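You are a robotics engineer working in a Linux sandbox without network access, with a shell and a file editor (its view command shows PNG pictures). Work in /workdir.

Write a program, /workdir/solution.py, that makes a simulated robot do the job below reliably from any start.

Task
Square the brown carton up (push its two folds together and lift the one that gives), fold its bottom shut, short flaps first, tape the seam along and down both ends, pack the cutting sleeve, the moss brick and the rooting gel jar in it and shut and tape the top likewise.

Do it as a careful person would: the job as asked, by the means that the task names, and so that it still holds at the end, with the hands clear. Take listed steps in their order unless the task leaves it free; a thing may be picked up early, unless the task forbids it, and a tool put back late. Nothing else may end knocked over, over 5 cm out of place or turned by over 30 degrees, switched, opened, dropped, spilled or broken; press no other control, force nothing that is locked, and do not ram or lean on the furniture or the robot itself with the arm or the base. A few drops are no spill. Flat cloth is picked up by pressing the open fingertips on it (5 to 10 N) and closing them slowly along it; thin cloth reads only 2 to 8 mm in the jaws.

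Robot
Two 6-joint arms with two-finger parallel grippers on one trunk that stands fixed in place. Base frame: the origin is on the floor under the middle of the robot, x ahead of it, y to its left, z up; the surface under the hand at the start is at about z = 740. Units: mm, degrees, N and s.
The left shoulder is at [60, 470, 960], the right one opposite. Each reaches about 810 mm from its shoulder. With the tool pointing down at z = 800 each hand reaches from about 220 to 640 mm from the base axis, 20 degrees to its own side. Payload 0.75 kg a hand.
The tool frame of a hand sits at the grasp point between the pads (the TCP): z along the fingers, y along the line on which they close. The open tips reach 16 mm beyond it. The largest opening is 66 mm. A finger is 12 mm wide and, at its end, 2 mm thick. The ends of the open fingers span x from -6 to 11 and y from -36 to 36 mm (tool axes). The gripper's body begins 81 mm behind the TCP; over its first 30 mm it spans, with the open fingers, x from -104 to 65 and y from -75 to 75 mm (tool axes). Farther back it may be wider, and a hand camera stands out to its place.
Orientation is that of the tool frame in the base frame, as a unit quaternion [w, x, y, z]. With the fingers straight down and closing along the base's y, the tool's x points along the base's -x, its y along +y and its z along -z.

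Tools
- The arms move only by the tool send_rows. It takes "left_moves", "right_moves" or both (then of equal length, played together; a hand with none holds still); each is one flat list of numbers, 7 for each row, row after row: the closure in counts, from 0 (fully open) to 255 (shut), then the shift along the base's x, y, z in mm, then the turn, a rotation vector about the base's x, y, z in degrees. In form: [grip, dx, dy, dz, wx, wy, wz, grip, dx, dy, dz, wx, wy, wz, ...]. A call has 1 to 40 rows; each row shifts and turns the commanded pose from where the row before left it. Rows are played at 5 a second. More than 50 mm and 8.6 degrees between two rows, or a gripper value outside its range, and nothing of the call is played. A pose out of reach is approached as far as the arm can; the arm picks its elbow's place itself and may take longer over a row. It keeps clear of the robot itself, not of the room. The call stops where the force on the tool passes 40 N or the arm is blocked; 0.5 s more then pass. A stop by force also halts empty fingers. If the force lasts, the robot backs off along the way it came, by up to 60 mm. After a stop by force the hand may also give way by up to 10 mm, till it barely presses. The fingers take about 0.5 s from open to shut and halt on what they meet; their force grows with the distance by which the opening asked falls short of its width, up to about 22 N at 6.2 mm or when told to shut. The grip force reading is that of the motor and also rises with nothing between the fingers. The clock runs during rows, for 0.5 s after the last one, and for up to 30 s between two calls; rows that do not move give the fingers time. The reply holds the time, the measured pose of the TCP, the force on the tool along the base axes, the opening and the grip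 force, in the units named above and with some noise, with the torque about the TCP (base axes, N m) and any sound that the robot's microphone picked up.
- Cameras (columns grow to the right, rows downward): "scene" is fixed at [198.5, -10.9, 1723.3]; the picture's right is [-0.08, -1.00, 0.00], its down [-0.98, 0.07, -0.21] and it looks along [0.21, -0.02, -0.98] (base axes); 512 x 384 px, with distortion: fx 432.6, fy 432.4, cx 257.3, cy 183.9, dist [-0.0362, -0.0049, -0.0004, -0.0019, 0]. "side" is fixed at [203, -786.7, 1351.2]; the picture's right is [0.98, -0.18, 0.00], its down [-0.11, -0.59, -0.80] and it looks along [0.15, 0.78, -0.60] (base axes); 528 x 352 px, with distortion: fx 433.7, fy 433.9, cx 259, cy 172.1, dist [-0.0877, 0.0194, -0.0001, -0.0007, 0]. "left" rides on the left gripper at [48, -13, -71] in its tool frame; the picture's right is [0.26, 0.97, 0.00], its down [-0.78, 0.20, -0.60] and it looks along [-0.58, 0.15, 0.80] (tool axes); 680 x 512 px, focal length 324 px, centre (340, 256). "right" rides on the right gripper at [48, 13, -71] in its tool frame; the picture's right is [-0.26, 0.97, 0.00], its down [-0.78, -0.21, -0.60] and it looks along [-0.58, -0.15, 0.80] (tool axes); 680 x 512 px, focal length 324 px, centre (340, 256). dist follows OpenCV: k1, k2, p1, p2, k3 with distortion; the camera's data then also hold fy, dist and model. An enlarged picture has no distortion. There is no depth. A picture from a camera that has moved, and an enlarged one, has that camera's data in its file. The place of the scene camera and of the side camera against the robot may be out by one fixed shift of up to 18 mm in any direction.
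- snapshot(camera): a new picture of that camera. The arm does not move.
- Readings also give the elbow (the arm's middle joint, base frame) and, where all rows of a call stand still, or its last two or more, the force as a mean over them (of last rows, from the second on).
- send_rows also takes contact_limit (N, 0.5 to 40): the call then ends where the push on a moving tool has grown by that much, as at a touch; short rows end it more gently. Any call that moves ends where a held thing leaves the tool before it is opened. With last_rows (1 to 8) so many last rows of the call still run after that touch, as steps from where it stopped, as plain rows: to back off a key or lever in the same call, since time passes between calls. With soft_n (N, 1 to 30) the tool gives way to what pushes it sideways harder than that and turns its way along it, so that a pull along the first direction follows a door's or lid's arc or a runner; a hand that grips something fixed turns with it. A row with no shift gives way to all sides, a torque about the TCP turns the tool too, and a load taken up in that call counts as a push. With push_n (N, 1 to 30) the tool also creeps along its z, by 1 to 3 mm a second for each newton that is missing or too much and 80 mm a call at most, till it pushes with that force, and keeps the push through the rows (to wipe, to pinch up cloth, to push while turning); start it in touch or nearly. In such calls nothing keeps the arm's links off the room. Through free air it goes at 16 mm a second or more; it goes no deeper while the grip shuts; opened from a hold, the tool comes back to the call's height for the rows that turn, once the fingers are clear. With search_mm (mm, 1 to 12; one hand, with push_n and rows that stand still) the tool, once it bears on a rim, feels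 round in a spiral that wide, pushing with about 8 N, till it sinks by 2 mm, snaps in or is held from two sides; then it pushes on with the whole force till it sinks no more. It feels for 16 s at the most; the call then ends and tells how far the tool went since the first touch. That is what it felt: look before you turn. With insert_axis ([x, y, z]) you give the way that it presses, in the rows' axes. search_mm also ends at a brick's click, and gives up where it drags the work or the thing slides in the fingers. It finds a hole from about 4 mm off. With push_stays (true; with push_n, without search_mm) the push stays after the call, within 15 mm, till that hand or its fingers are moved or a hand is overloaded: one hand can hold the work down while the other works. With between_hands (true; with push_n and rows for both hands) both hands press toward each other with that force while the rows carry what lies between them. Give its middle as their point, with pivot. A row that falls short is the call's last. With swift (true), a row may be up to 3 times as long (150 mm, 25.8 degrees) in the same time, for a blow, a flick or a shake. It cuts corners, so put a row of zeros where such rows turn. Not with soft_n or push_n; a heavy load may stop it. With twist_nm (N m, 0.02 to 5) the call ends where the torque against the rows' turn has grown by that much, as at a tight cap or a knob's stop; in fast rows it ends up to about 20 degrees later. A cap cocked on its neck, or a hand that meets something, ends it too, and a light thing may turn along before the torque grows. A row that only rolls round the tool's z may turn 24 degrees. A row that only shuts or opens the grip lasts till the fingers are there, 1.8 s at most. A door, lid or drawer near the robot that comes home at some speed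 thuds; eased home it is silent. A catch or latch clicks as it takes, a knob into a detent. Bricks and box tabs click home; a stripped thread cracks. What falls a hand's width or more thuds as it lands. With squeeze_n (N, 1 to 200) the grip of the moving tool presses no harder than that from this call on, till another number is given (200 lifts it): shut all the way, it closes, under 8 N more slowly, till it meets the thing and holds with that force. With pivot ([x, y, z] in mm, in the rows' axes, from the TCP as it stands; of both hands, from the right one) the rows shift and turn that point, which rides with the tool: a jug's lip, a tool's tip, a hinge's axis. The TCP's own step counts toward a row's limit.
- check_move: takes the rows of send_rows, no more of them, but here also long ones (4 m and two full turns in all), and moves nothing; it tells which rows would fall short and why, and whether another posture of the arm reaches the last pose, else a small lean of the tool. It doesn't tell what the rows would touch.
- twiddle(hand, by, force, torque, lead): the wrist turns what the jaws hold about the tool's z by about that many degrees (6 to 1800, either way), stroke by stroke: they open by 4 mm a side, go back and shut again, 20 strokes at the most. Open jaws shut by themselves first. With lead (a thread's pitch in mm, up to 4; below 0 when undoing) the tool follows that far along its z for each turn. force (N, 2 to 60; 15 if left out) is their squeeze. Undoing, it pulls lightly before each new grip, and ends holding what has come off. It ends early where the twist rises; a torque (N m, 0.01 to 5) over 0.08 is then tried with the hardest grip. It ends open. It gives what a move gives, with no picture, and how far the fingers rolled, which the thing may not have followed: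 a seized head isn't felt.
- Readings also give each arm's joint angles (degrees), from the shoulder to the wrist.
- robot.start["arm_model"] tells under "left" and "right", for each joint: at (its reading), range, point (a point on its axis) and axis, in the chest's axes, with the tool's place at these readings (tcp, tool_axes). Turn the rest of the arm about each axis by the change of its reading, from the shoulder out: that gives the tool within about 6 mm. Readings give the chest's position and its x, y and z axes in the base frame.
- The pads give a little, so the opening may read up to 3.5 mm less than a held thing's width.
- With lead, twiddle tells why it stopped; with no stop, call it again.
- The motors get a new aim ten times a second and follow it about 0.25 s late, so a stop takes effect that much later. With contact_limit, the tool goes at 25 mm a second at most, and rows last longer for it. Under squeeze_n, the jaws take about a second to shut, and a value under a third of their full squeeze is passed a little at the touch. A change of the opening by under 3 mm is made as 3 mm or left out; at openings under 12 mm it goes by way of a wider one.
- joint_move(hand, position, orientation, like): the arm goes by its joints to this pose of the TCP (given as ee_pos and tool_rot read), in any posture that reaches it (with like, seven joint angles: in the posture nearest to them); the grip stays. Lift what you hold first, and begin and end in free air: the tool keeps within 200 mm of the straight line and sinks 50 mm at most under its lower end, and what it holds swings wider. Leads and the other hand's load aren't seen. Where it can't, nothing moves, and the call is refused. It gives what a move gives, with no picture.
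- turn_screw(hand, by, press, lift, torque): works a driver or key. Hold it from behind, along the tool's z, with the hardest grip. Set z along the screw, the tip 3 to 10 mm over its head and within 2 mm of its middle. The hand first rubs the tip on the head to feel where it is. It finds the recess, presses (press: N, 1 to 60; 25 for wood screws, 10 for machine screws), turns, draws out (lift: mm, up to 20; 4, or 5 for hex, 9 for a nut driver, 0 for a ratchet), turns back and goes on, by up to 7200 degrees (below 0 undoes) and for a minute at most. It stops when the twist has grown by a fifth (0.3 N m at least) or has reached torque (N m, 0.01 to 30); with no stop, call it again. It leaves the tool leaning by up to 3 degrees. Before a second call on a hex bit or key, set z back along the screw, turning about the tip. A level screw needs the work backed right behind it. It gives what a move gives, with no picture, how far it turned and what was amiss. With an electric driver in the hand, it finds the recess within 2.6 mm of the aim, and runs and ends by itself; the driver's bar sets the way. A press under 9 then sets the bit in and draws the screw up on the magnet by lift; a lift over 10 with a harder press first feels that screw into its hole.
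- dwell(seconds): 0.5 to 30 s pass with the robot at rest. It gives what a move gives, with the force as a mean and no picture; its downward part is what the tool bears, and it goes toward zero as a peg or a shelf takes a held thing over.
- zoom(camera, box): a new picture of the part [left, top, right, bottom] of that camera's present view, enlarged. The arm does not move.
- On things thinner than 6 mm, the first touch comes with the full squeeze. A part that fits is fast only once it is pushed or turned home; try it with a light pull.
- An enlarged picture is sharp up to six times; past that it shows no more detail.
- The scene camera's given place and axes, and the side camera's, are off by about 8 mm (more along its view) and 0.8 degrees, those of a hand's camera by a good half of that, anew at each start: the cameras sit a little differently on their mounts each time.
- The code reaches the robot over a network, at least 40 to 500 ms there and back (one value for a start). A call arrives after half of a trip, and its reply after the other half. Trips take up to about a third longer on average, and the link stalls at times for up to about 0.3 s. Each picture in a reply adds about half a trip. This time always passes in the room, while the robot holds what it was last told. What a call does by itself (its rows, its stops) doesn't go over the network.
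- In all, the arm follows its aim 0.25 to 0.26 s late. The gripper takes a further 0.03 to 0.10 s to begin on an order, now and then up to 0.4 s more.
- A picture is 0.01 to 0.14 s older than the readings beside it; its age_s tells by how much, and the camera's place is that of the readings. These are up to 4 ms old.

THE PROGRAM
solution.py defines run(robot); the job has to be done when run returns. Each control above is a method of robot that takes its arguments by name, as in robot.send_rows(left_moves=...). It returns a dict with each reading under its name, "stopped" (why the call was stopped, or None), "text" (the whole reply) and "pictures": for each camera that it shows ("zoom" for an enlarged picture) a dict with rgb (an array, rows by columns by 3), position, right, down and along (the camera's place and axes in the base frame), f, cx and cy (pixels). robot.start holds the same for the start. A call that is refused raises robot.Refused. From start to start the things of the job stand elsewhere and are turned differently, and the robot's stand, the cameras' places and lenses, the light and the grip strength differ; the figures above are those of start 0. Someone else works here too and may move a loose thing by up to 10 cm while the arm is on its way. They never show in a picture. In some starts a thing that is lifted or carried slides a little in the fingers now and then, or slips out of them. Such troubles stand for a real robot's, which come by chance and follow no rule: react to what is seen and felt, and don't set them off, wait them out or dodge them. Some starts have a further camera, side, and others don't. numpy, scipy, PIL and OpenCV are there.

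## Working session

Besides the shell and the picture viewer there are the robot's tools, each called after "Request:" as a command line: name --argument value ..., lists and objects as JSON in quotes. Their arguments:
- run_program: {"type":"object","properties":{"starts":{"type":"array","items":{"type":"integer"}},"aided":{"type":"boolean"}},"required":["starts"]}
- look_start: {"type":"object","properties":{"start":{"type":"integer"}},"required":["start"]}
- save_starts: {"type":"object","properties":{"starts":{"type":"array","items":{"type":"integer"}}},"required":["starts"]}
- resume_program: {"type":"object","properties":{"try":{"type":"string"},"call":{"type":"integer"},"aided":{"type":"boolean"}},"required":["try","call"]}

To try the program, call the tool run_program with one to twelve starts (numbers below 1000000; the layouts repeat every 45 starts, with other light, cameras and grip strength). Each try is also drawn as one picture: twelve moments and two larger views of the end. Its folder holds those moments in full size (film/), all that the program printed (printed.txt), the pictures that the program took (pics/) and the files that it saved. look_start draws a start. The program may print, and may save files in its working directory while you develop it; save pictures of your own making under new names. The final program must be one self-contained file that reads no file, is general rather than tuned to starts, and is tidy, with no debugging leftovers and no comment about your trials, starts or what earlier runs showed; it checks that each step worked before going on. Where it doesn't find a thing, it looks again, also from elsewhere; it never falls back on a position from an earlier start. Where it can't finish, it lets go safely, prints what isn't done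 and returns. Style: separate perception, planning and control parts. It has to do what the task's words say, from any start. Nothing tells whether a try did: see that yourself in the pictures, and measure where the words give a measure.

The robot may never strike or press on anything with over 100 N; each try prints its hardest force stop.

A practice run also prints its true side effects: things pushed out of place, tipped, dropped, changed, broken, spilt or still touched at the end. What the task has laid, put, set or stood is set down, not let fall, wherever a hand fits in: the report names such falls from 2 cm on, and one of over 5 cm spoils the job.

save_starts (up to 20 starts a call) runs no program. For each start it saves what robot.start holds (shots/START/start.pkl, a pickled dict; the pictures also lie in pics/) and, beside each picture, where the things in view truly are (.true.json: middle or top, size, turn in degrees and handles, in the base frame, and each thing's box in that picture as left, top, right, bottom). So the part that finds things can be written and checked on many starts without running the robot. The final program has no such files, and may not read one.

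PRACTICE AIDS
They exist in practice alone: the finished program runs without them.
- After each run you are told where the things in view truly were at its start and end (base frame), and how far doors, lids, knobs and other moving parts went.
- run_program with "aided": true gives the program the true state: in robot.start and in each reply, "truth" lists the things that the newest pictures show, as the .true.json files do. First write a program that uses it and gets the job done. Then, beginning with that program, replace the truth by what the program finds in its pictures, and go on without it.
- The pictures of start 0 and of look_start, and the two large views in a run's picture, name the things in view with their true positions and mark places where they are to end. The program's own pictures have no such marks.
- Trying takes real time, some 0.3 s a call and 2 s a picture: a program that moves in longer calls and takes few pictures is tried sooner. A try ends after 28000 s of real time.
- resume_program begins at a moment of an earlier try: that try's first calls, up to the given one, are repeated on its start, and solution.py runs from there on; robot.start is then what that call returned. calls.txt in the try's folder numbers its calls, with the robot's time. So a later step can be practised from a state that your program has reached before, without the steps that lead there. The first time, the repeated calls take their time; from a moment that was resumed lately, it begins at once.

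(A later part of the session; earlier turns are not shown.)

```bash
cd /workdir && cat prog/70_job.py
```

```text
# ======================================================================================
# The job
# ======================================================================================

class Scene:
    """What is known about the things on the table, and the looks that keep it up to date."""

    def __init__(self, rig):
        self.rig = rig
        self.carton = self.gun = self.bounds = self.site = None
        self.goods = {}

    def note(self, thing):
        """Take a thing to be where it was last seen or put."""
        if isinstance(thing, Good):
            self.goods[thing.name], name = thing, thing.name
        else:
            name = type(thing).__name__.lower()
            setattr(self, name, thing)
        self.rig.room.things[name] = thing.boxes()
        return thing

    def calibrate(self):
        """Find the flat carton, and both arms' errors against it."""
        rig, views = self.rig, []
        rig.rest()
        for hand in HANDS:
            views.append(rig.look(hand, vec(420, SIDE[hand] * 60 - 120, TABLE), SIDE[hand] * 110, 75, 480))
            rig.rest(hand)
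        carton, _ = search_carton(views, Carton.flat(420, -150, -90), 200, (-40, -20, 0, 20, 40))
        for hand, arm in rig.arms.items():
            for q in plan_calibration(arm, rig.gauge(hand), carton.centre, rig.q(hand)):
                rig.travel(hand, q)
                views.append(rig.view(hand))
            rig.rest(hand)
        for view in views:
            view.white = rig.white(view.arm.hand)
        carton, shares = calibrate(views, carton)
        _, share = fit_carton(self.carton_views(carton), carton, 100)
        if min(share + 0.1, *(np.median(shares[[view.arm is arm for view in views]]) for arm in rig.arms.values())) < 0.6:
            raise Setback("the pictures of the flat carton do not agree")
        self.note(carton)

    def sweep(self, turn=0):
        """Views of all the table's left part."""
        looks = ((360, 60, 100, 65), (520, 60, 140, 65), (520, 220, 180, 70), (360, 220, 60, 75), (440, 130, 190, 55), (400, 380, 180, 80))
        return [self.rig.look("left", vec(x, y, TABLE), azimuth + turn, elevation, 430) for x, y, azimuth, elevation in looks]

    def survey(self):
        """Find the goods, the borders of the free table top, and the gun."""
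        self.rig.rest("right")
        views = []
        for turn in (0, 25, -25):
            views += self.sweep(turn)
            goods = [find_good(name, size, views, vec(440, 130, TABLE), 240) for name, size in Good.SIZES.items()]
            bounds = find_bounds(views)
            if min(score for _, score in goods) > 0.4 and min(score for score, _ in bounds[1:]) > 0.25:
                break
        else:
            raise Setback("the goods are not all to be seen")
        self.bounds = [bound for _, bound in bounds]
        for good, _ in goods:
            self.note(good)
        self.rig.rest()
        self.seek_gun()
        self.rig.room.furnish(self.bounds[2])
        self.site = plan_site(self.bounds[0])

    def seek_gun(self):
        for x, y, *sides in ((430, -570, (180, 80), (120, 65)), (430, -400, (200, 70), (-90, 65)), (450, -700, (150, 65), (90, 70))):
            gun, score = find_gun([self.rig.look("right", vec(x, y, TABLE), *side, 460) for side in sides])
            if score > 0.4:
                return self.note(gun)
        raise Setback("the tape gun is not to be seen")

    def seek_good(self, name):
        good = self.goods[name]
        views = [self.rig.look("left", good.top, azimuth, 70, 400) for azimuth in (100, 170)]
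        for turn in (0, 25, -25):
            found, score = find_good(name, Good.SIZES[name], views, good.place * (1, 1, 0) + up(TABLE), 200, self.carton.boxes())
            if score > 0.4:
                return self.note(found)
            views += self.sweep(turn)
        raise Setback(f"the {name} is not to be seen")

    def carton_views(self, carton, azimuth=125, elevation=55, distance=420):
        return [self.rig.look(hand, carton.centre, SIDE[hand] * azimuth, elevation, distance) for hand in HANDS]

    def observe(self, *guesses):
        """Look at the carton from both sides; the guesses are how it may have changed, the likeliest first."""
        guesses = [*guesses, self.carton]
        carton = self.note(guesses[0])
        for viewpoint in ((125, 55, 420), (110, 62, 480), (140, 50, 400)):
            carton, share = locate_carton(self.carton_views(carton, *viewpoint), guesses)
            if share > 0.48:
                return self.note(carton)
        raise GiveUp("the carton is not to be seen as it should be")

    def bare_half(self, hand):
        """Whether tape is missing on the seam's half at this hand's side."""
        carton, side = self.carton.facing(90), SIDE[hand]
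        target = carton.at(side * 85, 0, 35)
        return all(bare_length(self.rig.look(hand, target, side * azimuth, elevation, 300), carton, side) > 3
                   for azimuth, elevation in ((105, 40), (125, 32)))

    def shows_packed(self, goal):
        """Whether a good lies in the carton about where it was put."""
        views = [self.rig.look("left", goal.top, azimuth, 78, 330) for azimuth in (100, 200)]
        return find_good(goal.name, goal.size, views, goal.place, 30, self.carton.boxes())[1] > 0.2

    def held_gun(self, guess):
        """The gun's pose in the right hand, as the left one sees it from holding the flaps down."""
        view = self.rig.view("left", alone=True)
        view.hide([np.array([self.carton.facing(90).at(x, y, Carton.RIM + 4) for x in (-116, 100) for y in (-80, 80)])])
        held, score = find_held_gun(view, self.rig.pose("right"), guess)
        if score < 0.5:
            raise Setback("the tape gun is not to be seen in the hand")
        return held


class Job:
    """The steps of the job. Each is repeated until it is seen to have worked."""

    def __init__(self, robot):
        self.rig = Rig(robot)
        self.scene = Scene(self.rig)
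        self.hopes, self.confirmed = [], False
        self.borne = self.gun_home = None

    @property
    def carton(self):
        return self.scene.carton

    def attempt(self, what, act, done, tries=4):
        for _ in range(tries):
            if done():
                return
            try:
                act()
            except Setback as setback:
                print(f"Trying to {what}: {setback}.")
                self.recover()
        if not done():
            raise GiveUp(f"could not {what}")

    def let_go(self):
        """Put down what the hands bear, and draw them clear."""
        rig = self.rig
        for hand in HANDS:
            if hand in rig.laden and rig.opening(hand) < 15:
                rig.laden.remove(hand)
        if "left" in rig.laden:
            self.set_down(*self.borne)
        rig.back_off("left")
        if "right" in rig.laden:
            self.return_gun()
        rig.back_off("right")

    def recover(self):
        """Get clear of whatever went wrong, and look at the carton anew."""
        for _ in range(3):
            try:
                self.let_go()
                if self.carton:
                    before = self.carton
                    self.confirmed = norm(self.observe().place - before.place) < 8
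                return
            except Setback as setback:
                print(f"Getting clear: {setback}.")
        raise GiveUp("the hands do not come clear")

    def observe(self):
        hopes, self.hopes = self.hopes, []
        return self.scene.observe(*hopes)

    def approach(self, ways, *hopes):
        """Go to a plan's first waypoints, and make sure that the carton is still there; `hopes` is what may become of it."""
        self.rig.approach(ways)
        if not self.confirmed and has_moved([self.rig.view(hand) for hand in ways], self.carton):
            raise Setback("the carton is not where it was")
        self.hopes, self.confirmed = hopes, False

    def perform(self, ways, *hopes, **options):
        self.approach(ways, *hopes)
        self.rig.move({hand: way[1:] for hand, way in ways.items()}, **options)

    # ---- finding things

    def get_ready(self):
        self.attempt("find the carton", self.scene.calibrate, lambda: self.carton)
        self.attempt("find the goods and the tape gun", self.scene.survey, lambda: self.scene.site is not None, 2)

    # ---- the goods

    def pick(self, name, grips, onward):
        """Grip a good with the left hand, after a last look at it; gives the grip and the good."""
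        rig, scene = self.rig, self.scene
        for _ in range(4):
            good = scene.goods[name]
            clearance = rig.gauge("left", grip_for(good.size[1] + 18), ignore=[name], alone=True)
            grip, good = plan_pick(rig.arms["left"], clearance, good, grips, onward)
            rig.approach({"left": [grip.hover(good)]})
            seen, score = find_good(name, good.size, [rig.view("left")], good.place, 20)
            turn = 0 if good.round else wrap(seen.yaw - good.yaw, 180)
            if score > 0.3 and norm(seen.place - good.place) < 12 and abs(turn) < 10:
                good = scene.note(seen._replace(yaw=good.yaw + turn))
                for lift in (grip.depth + 12, 0):
                    rig.go("left", grip.on(good, lift), step=15)
                    rig.settle("left")
                rig.set_grip("left", SHUT, hold=6, squeeze_n=8)
                if abs(rig.opening("left") - good.size[1] + 1) < 5:
                    del rig.room.things[name]
                    rig.laden.add("left")
                    self.borne = grip, good
                    return self.borne
                rig.back_off("left")
            scene.seek_good(name)
        raise Setback(f"the {name} cannot be gripped")

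    def release(self, good, room):
        self.rig.laden.discard("left")
        self.rig.set_grip("left", grip_for(good.size[1] + room), squeeze_n=200)

    def set_down(self, grip, spot):
        """Take the good in the left hand over a spot on the table, no lower than it is, and leave it there."""
        rig = self.rig
        here = rig.goal("left")
        height = max(45, here.p[2] - grip.on(spot).p[2])
        if height > 60 or self.carton.boxes().distance(here.p) < 60:
            height = 200
        rig.go("left", Way(here.p * (1, 1, 0) + up(grip.on(spot, height).p[2])), grip.on(spot, height)._replace(grip=SHUT),
               grip.on(spot, 10)._replace(grip=SHUT))
        rig.settle("left")
        rig.shift("left", -up(11), step=5)
        self.release(spot, 18)
        self.scene.note(spot)
        rig.go("left", grip.on(spot, 40), grip.hover(spot))

    def put_aside(self, name):
        scene = self.scene
        grips = [Grip(tilt, 20, offset, lean) for offset, lean in ((0, 0), (-20, 0), (-20, 10), (-30, 18)) for tilt in (15, 25, 35)]
        others = [good for good in scene.goods.values() if good.name != name]
        spot = plan_parking(scene.goods[name], others, scene.site, scene.bounds)
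        grip, good = self.pick(name, grips, lambda grip, good: swing(grip, good, spot, 45) + [grip.on(spot)])
        self.rig.go("left", *swing(grip, good, spot, 45))
        self.set_down(grip, spot)
        seen, score = find_good(name, spot.size, [self.rig.view("left")], spot.place, 20)
        if score > 0.3:
            scene.note(seen)
        else:
            scene.seek_good(name)

    def make_room(self):
        """Put the goods aside that lie where the carton is to be worked on."""
        scene = self.scene
        for name in Good.SIZES:
            self.attempt(f"put the {name} aside", lambda: self.put_aside(name), lambda: not in_the_way(scene.goods[name], scene.site))

    def stow(self, name):
        rig, stowage = self.rig, STOWAGE[name]
        self.bring(90, self.scene.site + vec(0, 45, 0))
        rig.rest("right")
        carton = self.carton.facing(90)
        _, good = self.pick(name, [stowage.grip], lambda _, good: sum(stowage.ways(good, carton), []))
        over, down = stowage.ways(good, carton)
        rig.go("left", *over, step=20)
        rig.settle("left")
        rig.go("left", *down, step=8, turn=4)
        self.release(good, 7)
        rig.go("left", *(way._replace(grip=None) for way in [*down[-2:0:-1], over[-1]]), step=15)
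        self.observe()
        if not self.scene.shows_packed(stowage.goal(good, self.carton.facing(90))):
            raise Setback(f"the {name} is not to be seen in the carton")
        del self.scene.goods[name]

    def pack(self):
        for name in STOWAGE:
            self.attempt(f"pack the {name}", lambda: self.stow(name), lambda: name not in self.scene.goods)

    # ---- squaring the carton up

    def slide_flat(self, goal):
        self.rig.rest("left")
        self.perform(plan_slide(self.carton, goal), goal, step=12)
        self.observe()

    def open_up(self):
        goal = Carton.flat(400, self.scene.site[1] - 97, -94)
        self.attempt("slide the flat carton within reach", lambda: self.slide_flat(goal),
                     lambda: norm(self.carton.place - goal.place) < 25 and abs(self.carton.yaw - goal.yaw) < 8)
        rig, plan = self.rig, Erection(self.carton)
        self.approach(plan.ways(), self.carton.changed(shear=82), self.carton.changed(shear=40))
        rig.move({"left": [plan.left(10, 15)], "right": [plan.near_fold(8, 20)]})
        rig.settle(*HANDS)
        rig.move({"left": [plan.left(7, -10), plan.left(3, -10)], "right": [plan.near_fold(8, 6), plan.near_fold(-12, 6)]}, step=5)
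        rig.go("right", plan.near_fold(-14, 36), step=8)
        for angle, push in ((15, 22), (22, 24), (30, 24), (30, 29), (30, 34), (30, 39)):
            rig.go("right", plan.pushing(angle, push), step=5, hold=2)
            if angle == 30 and plan.closed_in(*rig.pose("right")) > 9:
                break
        else:
            raise Setback("the carton does not give")
        for angle, less, tilt in ((40, 2, 25), (55, 4, 30), (70, 6, 38), (80, 6, 38), (90, 6, 38)):
            rig.move({"left": [plan.left(3, -8, tilt)], "right": [plan.pushing(angle, push - less)]}, step=8)
        rig.go("left", plan.left(8, 20, 38), plan.left(70, 110, 38))
        rig.rest("left")
        rig.go("right", *(plan.bearing(angle, -12) for angle in (92, 100, 110, 120, 130, 136)), step=8, turn=3, hold=50)
        rig.go("right", *(plan.bearing(angle, 0) for angle in (125, 110, 95, 80)), plan.bearing(78, 70), step=10)
        self.observe()

    def stand_up(self):
        rig = self.rig
        for y in range(-30, -140, -10):
            goal = Carton.standing(self.scene.site[0], y, -90)
            reach, carry, leave = plan_stand_up(self.carton, goal)
            if reachable(rig.arms, {"right": reach + carry + leave}):
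                break
        else:
            return self.turn(-90, vec(400, -110, TABLE))
        rig.rest("left")
        self.perform({"right": reach}, goal, step=15)
        rig.settle("right")
        rig.set_grip("right", SHUT, squeeze_n=200)
        rig.go("right", *carry[:-1], step=20)
        rig.settle("right")
        rig.go("right", carry[-1], step=6)
        rig.set_grip("right", OPEN)
        rig.go("right", *leave)
        self.observe()

    def square(self):
        self.attempt("push the carton open", self.open_up, lambda: self.carton.shear > 60)
        self.attempt("stand the carton up", self.stand_up, lambda: not self.carton.lying, 5)

    # ---- moving the carton

    def turn(self, yaw, place):
        self.perform(*plan_turn(self.carton, place, yaw), step=8, turn=3)
        self.observe()

    def bring(self, yaw, place=None, about=False):
        """Stroke by stroke, bring the standing carton to `place` and line it up with `yaw`, if told with its other end first."""
        place = self.scene.site if place is None else place
        self.scene.note(self.carton.facing(yaw - 180 * about))
        self.attempt("turn the carton", lambda: self.turn(yaw, place),
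                     lambda: abs(self.carton.yaw - yaw) < 6 and norm((self.carton.place - place)[:2]) < 18, 10)

    def roll(self):
        """A quarter turn on the way from standing with the shut end up to standing on it."""
        x, y, _ = self.scene.site
        near, far, upright = Carton.on_its_side(x, y, -90), Carton.on_its_side(x, y, 90), Carton.upright(x, y, 90)
        if not self.carton.lying:
            self.bring(90)
            self.perform(plan_roll(self.carton, near, -90), near, upright, far, step=8, turn=4)
        else:
            turn = 90 * np.sign(wrap(self.carton.yaw))
            ways = plan_roll(self.carton, upright, turn)
            if not reachable(self.rig.arms, ways):
                return self.turn(self.carton.yaw + wrap(turn - self.carton.yaw), self.scene.site + (self.carton.place - self.carton.centre))
            self.perform(ways, upright, step=8, turn=4)
        self.observe()

    def turn_over(self):
        self.attempt("turn the carton over", self.roll, lambda: not self.carton.lying and self.carton.lower.min() > 45, 7)

    # ---- the flaps

    def fold_short_flaps(self, wanted):
        self.bring(90)
        again = self.carton.upper[1::2].min() > 45
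        inward, outward = plan_short_flaps(self.carton, wanted)
        self.perform(inward, self.carton.changed(shear=90, upper=(0, 90, 0, 90)), step=8, squeeze_n=200)
        self.rig.wait(8 if again else 3)
        self.rig.move(outward, step=12)
        self.observe()

    def fold_flaps(self, wanted):
        if self.carton.upper[::2].max() < 30:
            self.attempt("fold the short flaps", lambda: self.fold_short_flaps(wanted), lambda: self.carton.upper[1::2].min() > wanted)
        self.bring(0)
        inward, outward = plan_long_flaps(self.carton)
        self.perform(inward, self.carton.changed(upper=np.maximum(self.carton.upper, 52)), step=5, turn=3)
        self.rig.wait(25)
        self.rig.move(outward, step=10)
        self.observe()

    def shut(self):
        """Fold the short flaps down and crease the long ones; these are held shut for the taping."""
        wanted = itertools.count(Carton.DOWN, 3)
        self.attempt("fold the long flaps", lambda: self.fold_flaps(next(wanted)), lambda: self.carton.upper[::2].min() > Carton.CREASED)

    # ---- the tape

    def fetch_gun(self):
        rig, scene = self.rig, self.scene
        for _ in range(3):
            way = plan_gun_lift(scene.gun)
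            rig.approach({"right": [way[0]._replace(grip=OPEN), *way[1:]]})
            seen, score = find_gun([rig.view("right")])
            if score > 0.4 and norm(seen.at(Gun.HANDLE) - scene.gun.at(Gun.HANDLE), axis=1).max() < 15:
                break
            scene.seek_gun()
        else:
            raise Setback("the tape gun does not stay where it is seen")
        if self.gun_home is None or norm(seen.p - self.gun_home.p) > 30:
            self.gun_home = seen
        way = plan_gun_lift(scene.note(seen))
        for point in way[1:3]:
            rig.go("right", point, step=15)
            rig.settle("right")
        rig.set_grip("right", SHUT, hold=6, squeeze_n=8)
        if abs(rig.opening("right") - 22) > 4:
            raise Setback("the tape gun's handle is not between the fingers")
        rig.laden.add("right")
        rig.go("right", *way[3:-1], step=15)
        rig.set_grip("right", SHUT, squeeze_n=200)
        rig.go("right", way[-1], step=15)

    def return_gun(self):
        rig, way = self.rig, plan_gun_lift(self.gun_home)
        if self.carton.boxes().distance(HANGING.carried(*rig.pose("right")).at(Gun.ROLLER)) < 150:
            clear = Taping(self.carton, HANGING).roller(-250, 60, 22)
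            rig.shift("right", vec(0, -25, 25), step=10)
            rig.go("right", clear, turn=4)
        rig.go("right", way[-1].shifted(up(30)), step=20, turn=4)
        rig.go("right", *way[:1:-1], step=12)
        rig.laden.remove("right")
        rig.set_grip("right", OPEN)
        self.scene.note(self.gun_home)
        rig.go("right", way[1], way[0])

    def tape_half(self, firmer):
        """While the left hand holds the flaps shut, lay tape from the seam's middle to its right end and down."""
        rig, held = self.rig, HANGING
        press, release = plan_hold_down(self.carton)
        rig.rest("left")
        self.fetch_gun()
        self.perform({"left": press}, self.carton.changed(upper=np.maximum(self.carton.upper, 90)), step=6)
        for stage in range(3):
            rig.go("right", Taping(self.carton, held).arrive()[stage], step=20, turn=4)
            rig.settle("right")
            held = self.scene.held_gun(held)
        plan = Taping(self.carton, held, firmer)
        rig.go("right", *plan.along(), *plan.down(), *plan.tear(), step=4, turn=2)
        rig.go("left", *release, step=12)
        self.return_gun()
        self.observe()

    def tape_right_half(self):
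        firmer = itertools.count(0, 2)

        def act():
            self.bring(90)
            self.tape_half(next(firmer))

        self.attempt("tape the seam", act, lambda: self.carton.upper[::2].min() > 80 and not self.scene.bare_half("right"))

    def tape(self):
        self.bring(90)
        self.tape_right_half()
        self.bring(270, about=True)
        self.tape_right_half()

    STEPS = (("get_ready", "find the things"), ("make_room", "make room for the carton"), ("square", "square the carton up"),
             ("shut", "fold the bottom shut"), ("tape", "tape the bottom"), ("turn_over", "turn the carton over"),
             ("pack", "pack the goods"), ("shut", "fold the top shut"), ("tape", "tape the top"))


def run(robot):
    job, left = Job(robot), list(Job.STEPS)
    try:
        while left:
            getattr(job, left[0][0])()
            del left[0]
        job.rig.rest()
    except (GiveUp, Setback, robot.Refused) as reason:
        print(f"Stopping: {reason}. Not done: {', '.join(what for _, what in left) or 'nothing'}.")
        for last in (job.let_go, job.rig.rest):
            with contextlib.suppress(Setback, robot.Refused):
                last()
```

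```bash
cd /workdir && cat dev/harness.py
```

```text
# ---------------- dev harness
import os, sys, pickle, time, traceback, base64
np.set_printoptions(precision=1, suppress=True, linewidth=200)
_log=None
def print(*a):
    global _log
    if os.path.exists('.link'):
        if _log is None: _log=open('log.txt','a',buffering=1)
        _log.write(' '.join(str(x) for x in a)+'\n')
    else: sys.stdout.write(' '.join(str(x) for x in a)+'\n')
class Spy:
    def __init__(s,r,n=0): s.r=r; s.n=n; s.start=r.start; s.Refused=r.Refused; s.truth={}; s.fresh={}; s.upd(r.start)
    def upd(s,r):
        if r.get('truth'): s.fresh={t['name'].replace('brown carton ',''):t for t in r['truth']}; s.truth.update(s.fresh)
    def __getattr__(s,k):
        f=getattr(s.r,k)
        def g(**kw):
            r=f(**kw); s.n+=1; s.upd(r)
            if r.get('stopped'): print(f'[{s.n}] STOPPED',r['stopped'][:200])
            if 'thud' in r['text']: print(f'[{s.n}] thud')
            return r
        return g
SPY=None
def vdump(v): return dict(rgb=cv2.imencode('.png',v.rgb)[1],hidden=cv2.imencode('.png',v.hidden)[1],**{k:x for k,x in v.__dict__.items() if k not in('rgb','image','hidden','arm')},arm=v.arm.__dict__)
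def keep(name,views,**more): pickle.dump(dict(views=[vdump(v) for v in views],truth=SPY.truth,**more),open(f'k_{name}.pkl','wb'))
def plain(o):
    if isinstance(o,dict): return {k:plain(v) for k,v in o.items()}
    if isinstance(o,list): return [plain(v) for v in o]
    if isinstance(o,tuple): return ('@nt',type(o).__name__,[plain(v) for v in o]) if hasattr(o,'_fields') else tuple(plain(v) for v in o)
    if isinstance(o,Arm) and plain.short: return ('@arm',o.hand)
    if type(o).__name__ in globals() and globals()[type(o).__name__] is type(o): return ('@obj',type(o).__name__,plain({k:v for k,v in o.__dict__.items() if k not in('robot','reply','rig')}))
    return o
def unplain(o,arms):
    if isinstance(o,dict): return {k:unplain(v,arms) for k,v in o.items()}
    if isinstance(o,list): return [unplain(v,arms) for v in o]
    if isinstance(o,tuple):
        if o and isinstance(o[0],str) and o[0]=='@nt': return globals()[o[1]](*unplain(o[2],arms))
        if o and isinstance(o[0],str) and o[0]=='@arm': return arms[o[1]]
        if o and isinstance(o[0],str) and o[0]=='@obj': x=object.__new__(globals()[o[1]]); x.__dict__.update(unplain(o[2],arms)); return x
        return tuple(unplain(v,arms) for v in o)
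    return o
def save(job,tag,done):
    plain.short=False; A=plain(job.rig.arms); plain.short=True
    pickle.dump(dict(arms=A,rig=plain(job.rig),job=plain(job),n=SPY.n,done=done,truth=SPY.truth),open(f'st_{tag}.pkl','wb')); print('== saved',tag,'call',SPY.n,'t',round(time.time()-T0))
def truth_line(all=False):
    o=[]
    for n,t in sorted(SPY.fresh.items()):
        if not all and (n.endswith("wall") or any(w in n for w in ("leaflet","sleeve","brick","jar"))) and not globals().get("GOODS"): continue
        if "now" in t:
            if abs(t['now'])>=0.5: o.append(''.join(w[0] if w not in('back','bottom') else w[:2] for w in n.split())+f"={t['now']:.0f}")
        elif 'yaw' in t: o.append(f"{n.split()[-1]}{[int(x) for x in t['centre']]} y{t['yaw']:.0f} t{t['tilt']:.0f}")
    return ' '.join(o)
def peek(tag=''):
    SPY.snapshot(camera='scene'); print(f'[{SPY.n}]',tag,'| TRUE',truth_line())
def lags(rig,*a): print(f'[{SPY.n}]',*a,*[f"{h[0]} lag {rig.lag(h)} w {rig.opening(h)}" for h in HANDS])
def gauge(job):
    if not hasattr(job,'_g'):
        t=SPY.truth['brown carton']; job._g=(vec(*t['centre'][:2],0),job.carton.place*(1,1,0),job.carton.yaw-t['yaw']); print('gauge',job._g[1]-job._g[0],round(job._g[2],1))
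    a,b,w=job._g; return lambda p:Rz(w)@(vec(*p)-a)+b
def true_carton(job,like):
    """the truth as a Carton numbered like `like`"""
    T=SPY.fresh; g=gauge(job); t=T.get('brown carton')
    if t is None or (like.lying and like.upper[0]>45): return None
    p=g(t['centre'])
    if like.lying: return like.changed(x=p[0],y=p[1],z=p[2]+1.75,yaw=t['yaw']+job._g[2],shear=T.get('left wall',T.get('right wall',{'now':np.nan}))['now'])
    if abs(t['tilt']-90)>20: return None
    yaw=like.yaw+wrap(t['yaw']+job._g[2]-like.yaw,180); s=np.sign((like.centre-p)@heading(yaw+90)); c=p+s*(heading(yaw+like.shear)*75+heading(yaw+90)*1.75)
    U=np.full(4,np.nan); D=U.copy()
    for n,f in T.items():
        if 'flap' in n:
            l=(g(f['pivot'])-c)@Rz(yaw); i=(0 if l[1]<0 else 2) if n.split()[0] in('front','back') else (1 if l[0]>0 else 3); (U if l[2]>0 else D)[i]=f['now']
    return like.changed(x=c[0],y=c[1],z=c[2],yaw=yaw,upper=U,lower=D)
def hovering(job):
    if globals().get('HOVER'): keep(f'h{SPY.n}',[job.rig.view(h) for h in HANDS],guess=(job.carton.lying,job.carton.state))
def true_held(job):
    rig=job.rig; v=rig.view("right"); SPY.snapshot(camera='scene'); t=SPY.truth['red tape gun']; g=gauge(job); c=g(t['centre']); p,R=rig.pose("right")
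    d=unit(c-g(t['handles'][0])); z=unit(np.cross(d,R[:,1])); G=np.c_[d,np.cross(z,d),z]@Rz(-10.9); H=Gun(R.T@(c+G@vec(-81.3,-17.9,0)-p),R.T@G)
    print(f'[{SPY.n}] held',H.p,'roller',H.at(Gun.ROLLER),'x',H.R[:,0]*100,'w',rig.opening('right'),'tilt',t['tilt'])
    keep(f'g{SPY.n}',[v,rig.view('left')],held=tuple(H),tool=(p,R)); return H
NOBS=[0]
def judge(job,views,guess,carton,share):
    if not SPY.truth: print(f'[{SPY.n}] EST',carton.state[[0,1,2,3,6]],carton.upper,carton.lower,round(share,2)); keep(f'o{SPY.n}',views,guess=(guess.lying,guess.state),true=None); return carton
    SPY.snapshot(camera='scene'); t=true_carton(job,carton)
    keep(f'o{SPY.n}',views,guess=(guess.lying,guess.state),true=None if t is None else (t.lying,t.state))
    if t is None: print(f'[{SPY.n}] EST',carton.state,truth_line()); return carton
    print(f'[{SPY.n}] TRUE',t.state[[0,1,2,3,6]],t.upper,'ERR',(carton.state-t.state)[[0,1,2,3,6]],carton.upper-t.upper,round(share,2))
    return carton
def run(robot):
    global SPY,T0
    T0=time.time(); R=globals().get('RESUME'); SPY=Spy(robot,R['n'] if R else 0); done=0
    if R:
        arms=unplain(R['arms'],None); job=unplain(R['job'],arms); job.rig=unplain(R['rig'],arms); job.rig.robot=SPY; job.rig.reply=robot.start; [job.rig.__dict__.setdefault(k,v) for k,v in Rig(SPY).__dict__.items()] if "arm_model" in robot.start and "left" in robot.start.get("pictures",{}) and "right" in robot.start["pictures"] else job.rig.__dict__.setdefault("laden",set()); done=R['done']; SPY.truth={**R['truth'],**SPY.truth}
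    else: job=Job(SPY)
    try:
        if done==1 and SPY.truth: gauge(job)
        if 'experiment' in globals() and R: return experiment(job)
        for i,step in enumerate(Job.STEPS):
            if i<done: continue
            print('##',step); name,*args=step if isinstance(step,tuple) else (step,)
            getattr(job,name)(*args)
            if i==0 and SPY.truth: gauge(job)
            save(job,f'{i:02d}',i+1)
            if i==globals().get('UNTIL'): break
        if 'experiment' in globals(): experiment(job)
    except Exception: print("\n".join(l for l in traceback.format_exc().splitlines() if "~~" not in l and "^^" not in l)[-900:]); peek('error')
```

```bash
cd /workdir && cat prog/00_head.py prog/10_geometry.py prog/20_arm.py prog/30_things.py
```

```text
"""Square a flat carton up, shut and tape its bottom, pack three goods in it, shut and tape its top.

Parts: geometry, models (arms and things), perception, planning, control, and the job itself.
Units are mm, degrees and N, in the robot's base frame unless a name says otherwise.
"""
import contextlib
import itertools
import re
from collections import namedtuple

import cv2
import numpy as np
from numpy.linalg import norm
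from scipy.spatial.transform import Rotation

HANDS = ("left", "right")
SIDE = {"left": 1, "right": -1}
OTHER = {"left": "right", "right": "left"}
OPEN, SHUT = 0, 255
JAW = 66.0
TIP = 16.0
TABLE = 740.0


class Setback(Exception):
    """A step did not go as planned; it may be tried again."""


class Unreachable(Setback):
    """The arm cannot take a pose, or finds no free way to it."""


class Stopped(Setback):
    """The robot ended a move early."""


class GiveUp(Exception):
    """The job cannot be finished."""


# ======================================================================================
# Geometry
# ======================================================================================

def vec(*values):
    return np.array(values, float)


def unit(v):
    v = np.asarray(v, float)
    return v / (norm(v, axis=-1, keepdims=True) + 1e-12)


def sind(angle):
    return np.sin(np.radians(angle))


def cosd(angle):
    return np.cos(np.radians(angle))


def atand(y, x):
    return np.degrees(np.arctan2(y, x))


def wrap(angle, period=360.0):
    return (angle + period / 2) % period - period / 2


def heading(azimuth, elevation=0.0):
    return vec(cosd(azimuth) * cosd(elevation), sind(azimuth) * cosd(elevation), sind(elevation))


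def about_axis(axis, angle):
    i, j = (axis + 1) % 3, (axis + 2) % 3
    R = np.zeros(np.shape(angle) + (3, 3))
    R[..., axis, axis] = 1
    R[..., i, i] = R[..., j, j] = cosd(angle)
    R[..., j, i] = sind(angle)
    R[..., i, j] = -R[..., j, i]
    return R


def Rx(angle):
    return about_axis(0, angle)


def Ry(angle):
    return about_axis(1, angle)


def Rz(angle):
    return about_axis(2, angle)


def rotation(vector):
    return cv2.Rodrigues(np.radians(np.asarray(vector, float)))[0]


def rotation_vector(R):
    return Rotation.from_matrix(R).as_rotvec(degrees=True)


def frame(z, x):
    """The axes whose z is `z` and whose x is nearest to `x`."""
    z = unit(z)
    x = unit(np.asarray(x, float) - z * np.dot(x, z))
    return np.c_[x, np.cross(z, x), z]


def up(height):
    return vec(0, 0, height)


DOWN = frame([0, 0, -1], [-1, 0, 0])
RING = np.array([heading(angle) for angle in range(0, 360, 15)])
CUBE = np.array(list(itertools.product((-1.0, 1.0), repeat=3)))


class Boxes:
    """A set of oriented boxes, each given by its centre, axes and half sizes."""

    def __init__(self, parts=()):
        parts = list(parts)
        self.centre = np.array([p[0] for p in parts], float).reshape(-1, 3)
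        self.axes = np.array([p[1] for p in parts], float).reshape(-1, 3, 3)
        self.half = np.array([p[2] for p in parts], float).reshape(-1, 3)

    def __iter__(self):
        return zip(self.centre, self.axes, self.half)

    def __add__(self, other):
        return Boxes([*self, *other])

    def placed(self, position, R):
        return Boxes(zip(self.centre @ R.T + position, R @ self.axes, self.half))

    def points(self, index, local):
        """Points given by box number and coordinates that run from -1 to 1."""
        return self.centre[index] + np.einsum("nij,nj->ni", self.axes[index], local * self.half[index])

    def corners(self):
        return self.centre[:, None] + (CUBE * self.half[:, None]) @ self.axes.transpose(0, 2, 1)

    def distance(self, points):
        """Signed distance of each point from the nearest box."""
        flat = points.reshape(-1, 3)
        excess = np.abs((flat - self.centre[:, None]) @ self.axes) - self.half[:, None]
        each = norm(np.maximum(excess, 0), axis=2) + np.minimum(excess.max(2), 0)
        return each.min(0, initial=np.inf).reshape(points.shape[:-1])

    def hits(self, eye, points):
        """Where the ray from `eye` through each point first meets a box; 1 is at the point."""
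        origin = (eye - self.centre)[:, None] @ self.axes
        way = (points - eye) @ self.axes
        way[np.abs(way) < 1e-9] = 1e-9
        a, b = (-self.half[:, None] - origin) / way, (self.half[:, None] - origin) / way
        near, far = np.minimum(a, b).max(2), np.maximum(a, b).min(2)
        return np.where((near < far) & (far > 0), near, np.inf).min(0, initial=np.inf)


def block(low, high):
    """One box between two corners, square to the axes."""
    low, high = vec(*low), vec(*high)
    return Boxes([((low + high) / 2, np.eye(3), (high - low) / 2)])


def robust_fit(residuals, x, prior, spread, rounds=3):
    """Gauss-Newton with Cauchy weights; `residuals` are in units of their own noise."""
    x = x.copy()
    for _ in range(rounds):
        r = residuals(x)
        J = np.array([(residuals(x + 0.01 * step) - r) * 100 for step in np.diag(spread)]).T
        shift = np.zeros(len(x))
        for _ in range(4):
            weighted = J.T / (1 + (r + J @ shift) ** 2)
            shift = np.linalg.solve(weighted @ J + np.eye(len(x)), -weighted @ r - (x - prior) / spread)
        x += shift * spread
    return x


def climb(score, x, steps, halvings=4):
    """Pattern search for a local maximum; gives the best point and its score."""
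    x, steps, best = np.array(x, float), np.array(steps, float), score(x)
    for _ in range(halvings):
        for _ in range(25):
            before = best
            for step in np.diag(steps)[steps > 0]:
                for trial in (x + step, x - step):
                    value = score(trial)
                    if value > best:
                        x, best = trial, value
                        break
            if best == before:
                break
        steps /= 2
    return x, best


# ======================================================================================
# Models: the arms
# ======================================================================================

class Arm:
    """Kinematics of one arm. Joint angles are always those that the motors read.

    `errors` holds what lies between the readings and the truth: joint offsets, the camera's
    mount, the arm's base, and each joint's give under the arm's weight.
    """

    UPPER, CRANK, FORE, HAND = np.hypot(300, 60), atand(60, 300), 300.0, 199.8
    LOW = vec(-170, -100, 32, -172, 20, -172)
    HIGH = vec(170, 66, 172, 172, 123, 172)
    ERROR_SPREAD = np.r_[0.7, 0.7, 1.0, 2.5, 2.5, 2.5, 4, 4, 4, 0.5, 0.5, 0.5,
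                         4, 4, 8, 0.4, 0.4, 0.4, 0.01, 0.6, 0.6, 1.0, 1.0, 0.01]

    def __init__(self, hand, start):
        self.hand, self.mirror = hand, -SIDE[hand]
        self.shoulder = vec(*start["chest position"]) + start["arm_model"][hand]["point"][1]
        self.errors = np.zeros(24)
        picture = start["pictures"][hand]
        p, R = self.nominal(self.reading(start))
        self.eye = (picture["position"] - p) @ R
        self.eye_axes = R.T @ frame(picture["along"], picture["right"])

    def reading(self, reply):
        return np.delete(vec(*reply[self.hand + "_joint angles"]), 2)

    def links(self, q):
        """Elbow, wrist, and the axes of base, forearm and tool of the ideal arm."""
        base = Rz(self.mirror * q[..., 0])
        elbow = self.shoulder + (base @ Ry(q[..., 1] + self.CRANK))[..., 2] * self.UPPER
        fore = base @ Ry(q[..., 1] + q[..., 2]) @ Rz(self.mirror * q[..., 3])
        tool = fore @ Ry(q[..., 4]) @ Rz(self.mirror * q[..., 5])
        return elbow, elbow + fore[..., 2] * self.FORE, base, fore, tool

    def nominal(self, q):
        _, wrist, _, _, tool = self.links(q)
        return wrist + tool[..., 2] * self.HAND, tool

    def solve(self, p, R):
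        """Joint angles of the ideal arm for a tool pose, elbow up and wrist bent forward."""
        w = p - R[:, 2] * self.HAND - self.shoulder
        cosine = (w @ w - self.UPPER ** 2 - self.FORE ** 2) / (2 * self.UPPER * self.FORE)
        if abs(cosine) > 1:
            raise Unreachable(f"the {self.hand} arm does not reach {p.round()}")
        bend = np.degrees(np.arccos(cosine))
        rise = atand(norm(w[:2]), w[2]) - atand(self.FORE * sind(bend), self.UPPER + self.FORE * cosine)
        swing = atand(w[1], w[0])
        M = (Rz(swing) @ Ry(rise + bend)).T @ R
        return vec(self.mirror * swing, rise - self.CRANK, bend + self.CRANK,
                   self.mirror * atand(M[1, 2], M[0, 2]), atand(norm(M[:2, 2]), M[2, 2]),
                   self.mirror * atand(M[2, 1], -M[2, 0]))

    def levers(self, q):
        """The share of the arm's weight that each joint bears."""
        elbow, wrist, base, fore, tool = self.links(q)
        hand = wrist + tool[..., 2] * 100

        def lever(axis, reach):
            return (axis[..., 1] * reach[..., 0] - axis[..., 0] * reach[..., 1]) / 400

        none = np.zeros(q.shape[:-1])
        return np.stack([none, lever(base[..., 1], 0.4 * elbow + 0.6 * hand - self.shoulder),
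                         lever(base[..., 1], 0.7 * (hand - elbow)),
                         lever(fore[..., 2] * self.mirror, hand - wrist),
                         lever(fore[..., 1], hand - wrist), none], axis=-1)

    def pose(self, q, errors=None):
        """Where the tool truly is at these readings."""
        e = self.errors if errors is None else errors
        p, R = self.nominal(q + e[:6] + e[18:] * self.levers(q))
        tilt = rotation(e[15:18])
        return (p - self.shoulder) @ tilt.T + self.shoulder + e[12:15], tilt @ R

    def mount(self, errors=None):
        e = self.errors if errors is None else errors
        return self.eye + e[6:9], rotation(e[9:12]) @ self.eye_axes

    def camera(self, q, errors=None):
        (p, R), (eye, axes) = self.pose(q, errors), self.mount(errors)
        return p + R @ eye, R @ axes

    def joints(self, p, R):
        """The readings at which the tool truly has this pose."""
        e = self.errors
        tilt = rotation(e[15:18])
        q = self.solve((p - self.shoulder - e[12:15]) @ tilt + self.shoulder, tilt.T @ R)
        q = q - e[:6] - e[18:] * self.levers(q - e[:6])
        if (q < self.LOW).any() or (q > self.HIGH).any():
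            raise Unreachable(f"the {self.hand} arm's joints do not allow {p.round()}")
        return q

    def balls(self, q, opening):
        """Spheres that cover the arm in each posture of `q`: their centres and radii."""
        jaw = opening / 2
        finger = [(2, 1, 10, 6), (2, 4, -3, 9)]
        finger += [(s * x, *rest) for s in (-1, 1) for x, *rest in ((8, 8, -20, 10), (15, 12, -40, 11), (19, 14, -62, 13))]
        hand = [(x, s * (jaw + out), z, r) for s in (-1, 1) for x, out, z, r in finger]
        hand += [(8, y, -96, 23) for y in (-56, -28, 0, 28, 56)]
        hand += [(0, 0, -130, 32), (0, 0, -165, 32), (0, 0, -200, 38), (-40, 0, -128, 20),
                 (-66, 0, -116, 26), (-86, 0, -128, 27), (*self.eye[:2] + [4, 0], -86, 18), (35, 0, -110, 18)]
        hand = np.array(hand)
        p, R = self.pose(q)
        elbow = self.links(q + self.errors[:6])[0]
        wrist = p - R[:, :, 2] * self.HAND
        share = np.linspace(0, 0.86, 7)[:, None]
        centres = [p[:, None] + hand[:, :3] @ R.transpose(0, 2, 1),
                   elbow[:, None] + share * (wrist - elbow)[:, None],
                   elbow[:, None] + share[1:5] * (self.shoulder - elbow)[:, None]]
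        return np.concatenate(centres, axis=1), np.r_[hand[:, 3], 50, [38] * 6, [45] * 4]


# ======================================================================================
# Models: the things
# ======================================================================================

class Carton:
    """A state of the carton.

    Its own x runs along the long walls, y across them and z to the end called upper. Walls and
    flaps are numbered round the tube from the long wall at -y. `shear` is the angle between
    two walls, and a flap's angle is 0 in line with its wall and 90 when shut.
    """

    LONG, SHORT, FLAP, CARD, RIM, LOW_RIM = 220.0, 150.0, 76.0, 3.5, 50.5, 47.0
    DOWN, CREASED = 87.0, 38.0
    X, Y, Z, YAW, LEAN, SHEAR, UPPER, LOWER = 0, 1, 2, 3, slice(4, 6), 6, slice(7, 11), slice(11, 15)

    def __init__(self, lying, state):
        self.lying, self.state = lying, np.array(state, float)
        self.place, self.yaw, self.shear = self.state[:3], self.state[self.YAW], self.state[self.SHEAR]
        self.upper, self.lower = self.state[self.UPPER], self.state[self.LOWER]
        self.slant = self.SHORT * heading(self.shear)
        self.R = rotation([*self.state[self.LEAN], 0]) @ Rz(self.yaw) @ Rx(90 * lying)
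        self.centre = self.place + self.R @ self.slant / 2 * lying

    @classmethod
    def flat(cls, x, y, yaw):
        """Flat on the table; (x, y) is the middle of the wall that lies lowest."""
        return cls(True, [x, y, TABLE + cls.CARD, yaw, 0, 0, 2] + [0] * 8)

    @classmethod
    def standing(cls, x, y, yaw):
        """Squared, and standing on its open flaps."""
        return cls(False, [x, y, TABLE + cls.RIM + cls.FLAP, yaw, 0, 0, 84] + [0] * 8)

    @classmethod
    def on_its_side(cls, x, y, yaw):
        """Shut at its upper end, and lying on a long wall."""
        return cls(True, [x, y, TABLE + cls.CARD, yaw, 0, 0, 90] + [90] * 4 + [0] * 4)

    @classmethod
    def upright(cls, x, y, yaw):
        """Standing on its shut bottom."""
        return cls(False, [x, y, TABLE + cls.RIM + cls.CARD / 2, yaw, 0, 0, 90] + [0] * 4 + [90] * 4)

    def at(self, x, y, z):
        return self.centre + self.R @ vec(x, y, z)

    def facing(self, yaw):
        """The same standing carton, numbered from whichever long wall brings its yaw nearest to `yaw`."""
        turns = round((yaw - self.yaw) / 180)
        return self.changed(yaw=self.yaw + 180 * turns, upper=np.roll(self.upper, 2 * turns), lower=np.roll(self.lower, 2 * turns))

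    def changed(self, **values):
        state = self.state.copy()
        for name, value in values.items():
            state[getattr(self, name.upper())] = value
        return Carton(self.lying, state)

    def folds(self):
        """The four creases between the walls, at half height."""
        first = -vec(self.LONG, 0, 0) / 2 - self.slant / 2
        steps = [vec(0, 0, 0), vec(self.LONG, 0, 0), vec(self.LONG, 0, 0) + self.slant, self.slant]
        return self.centre + (first + steps) @ self.R.T

    def boxes(self):
        """Twelve panels: each wall, followed by its upper and its lower flap."""
        folds, axis, parts = self.folds(), self.R[:, 2], []
        for i in range(4):
            a, b = folds[i], folds[(i + 1) % 4]
            along, middle, half = unit(b - a), (a + b) / 2, norm(b - a) / 2
            inward, rim = np.cross(axis, along), (self.RIM, self.LOW_RIM)[i % 2]
            middle = middle - inward * self.CARD / 2
            parts.append((middle, np.c_[along, axis, inward], (half, rim, self.CARD / 2)))
            for end, angle in ((axis, self.upper[i]), (-axis, self.lower[i])):
                out = end * cosd(angle) + inward * sind(angle)
                parts.append((middle + end * rim + out * self.FLAP / 2, np.c_[along, out, np.cross(along, out)],
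                              (half - 3, self.FLAP / 2, self.CARD / 2)))
        return Boxes(parts)


def disc(x, y, radius, *heights):
    return np.vstack([RING * radius + (x, y, z) for z in heights])


class Gun(namedtuple("Gun", "p R")):
    """The tape gun. Its origin is where the handle is gripped, x runs toward the head, z along the roll."""

    ROLLER, ROLLER_RADIUS, HALF_WIDTH = vec(217, -32, 0), 13.0, 29.0
    HUB = vec(114.5, 27, 25)
    HANDLE = CUBE * (66, 9.5, 14) - (12, 0, 0)
    RED = (HANDLE, disc(*HUB[:2], 37, 25))
    ORANGE = (disc(*HUB[:2], 51.5, -25, 25), disc(*ROLLER[:2], 13.5, -24, 24),
              np.vstack([disc(152, 61, 1, -24, 24), disc(226, -23, 1, -24, 24)]))

    def at(self, local):
        return self.p + local @ self.R.T

    def carried(self, p, R):
        """In the base frame, if this is the gun's pose in a tool at `p` and `R`."""
        return Gun(p + R @ self.p, R @ self.R)

    def boxes(self):
        parts = block((-79, -11, -15), (56, 11, 15)) + block((56, -26, -29), (167, 80, 29))
        return (parts + block((167, -47, -29), (232, 45, 29))).placed(self.p, self.R)


class Good(namedtuple("Good", "name size place yaw")):
    """One of the things to pack, lying with `size` along its x, y and z; `place` is under its middle."""

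    SIZES = {"cutting sleeve": (140, 42, 38), "moss brick": (85, 52, 32), "rooting gel jar": (48, 48, 40)}

    @property
    def round(self):
        return self.name.endswith("jar")

    @property
    def top(self):
        return self.place + up(self.size[2])

    def boxes(self):
        return Boxes([(self.place + up(self.size[2] / 2), Rz(self.yaw), vec(*self.size) / 2)])


class Bound(namedtuple("Bound", "middle facing")):
    """A straight border of the free table top."""

    def room(self, points):
        """How far these points lie inside it."""
        return (self.middle - points) @ heading(self.facing)
```

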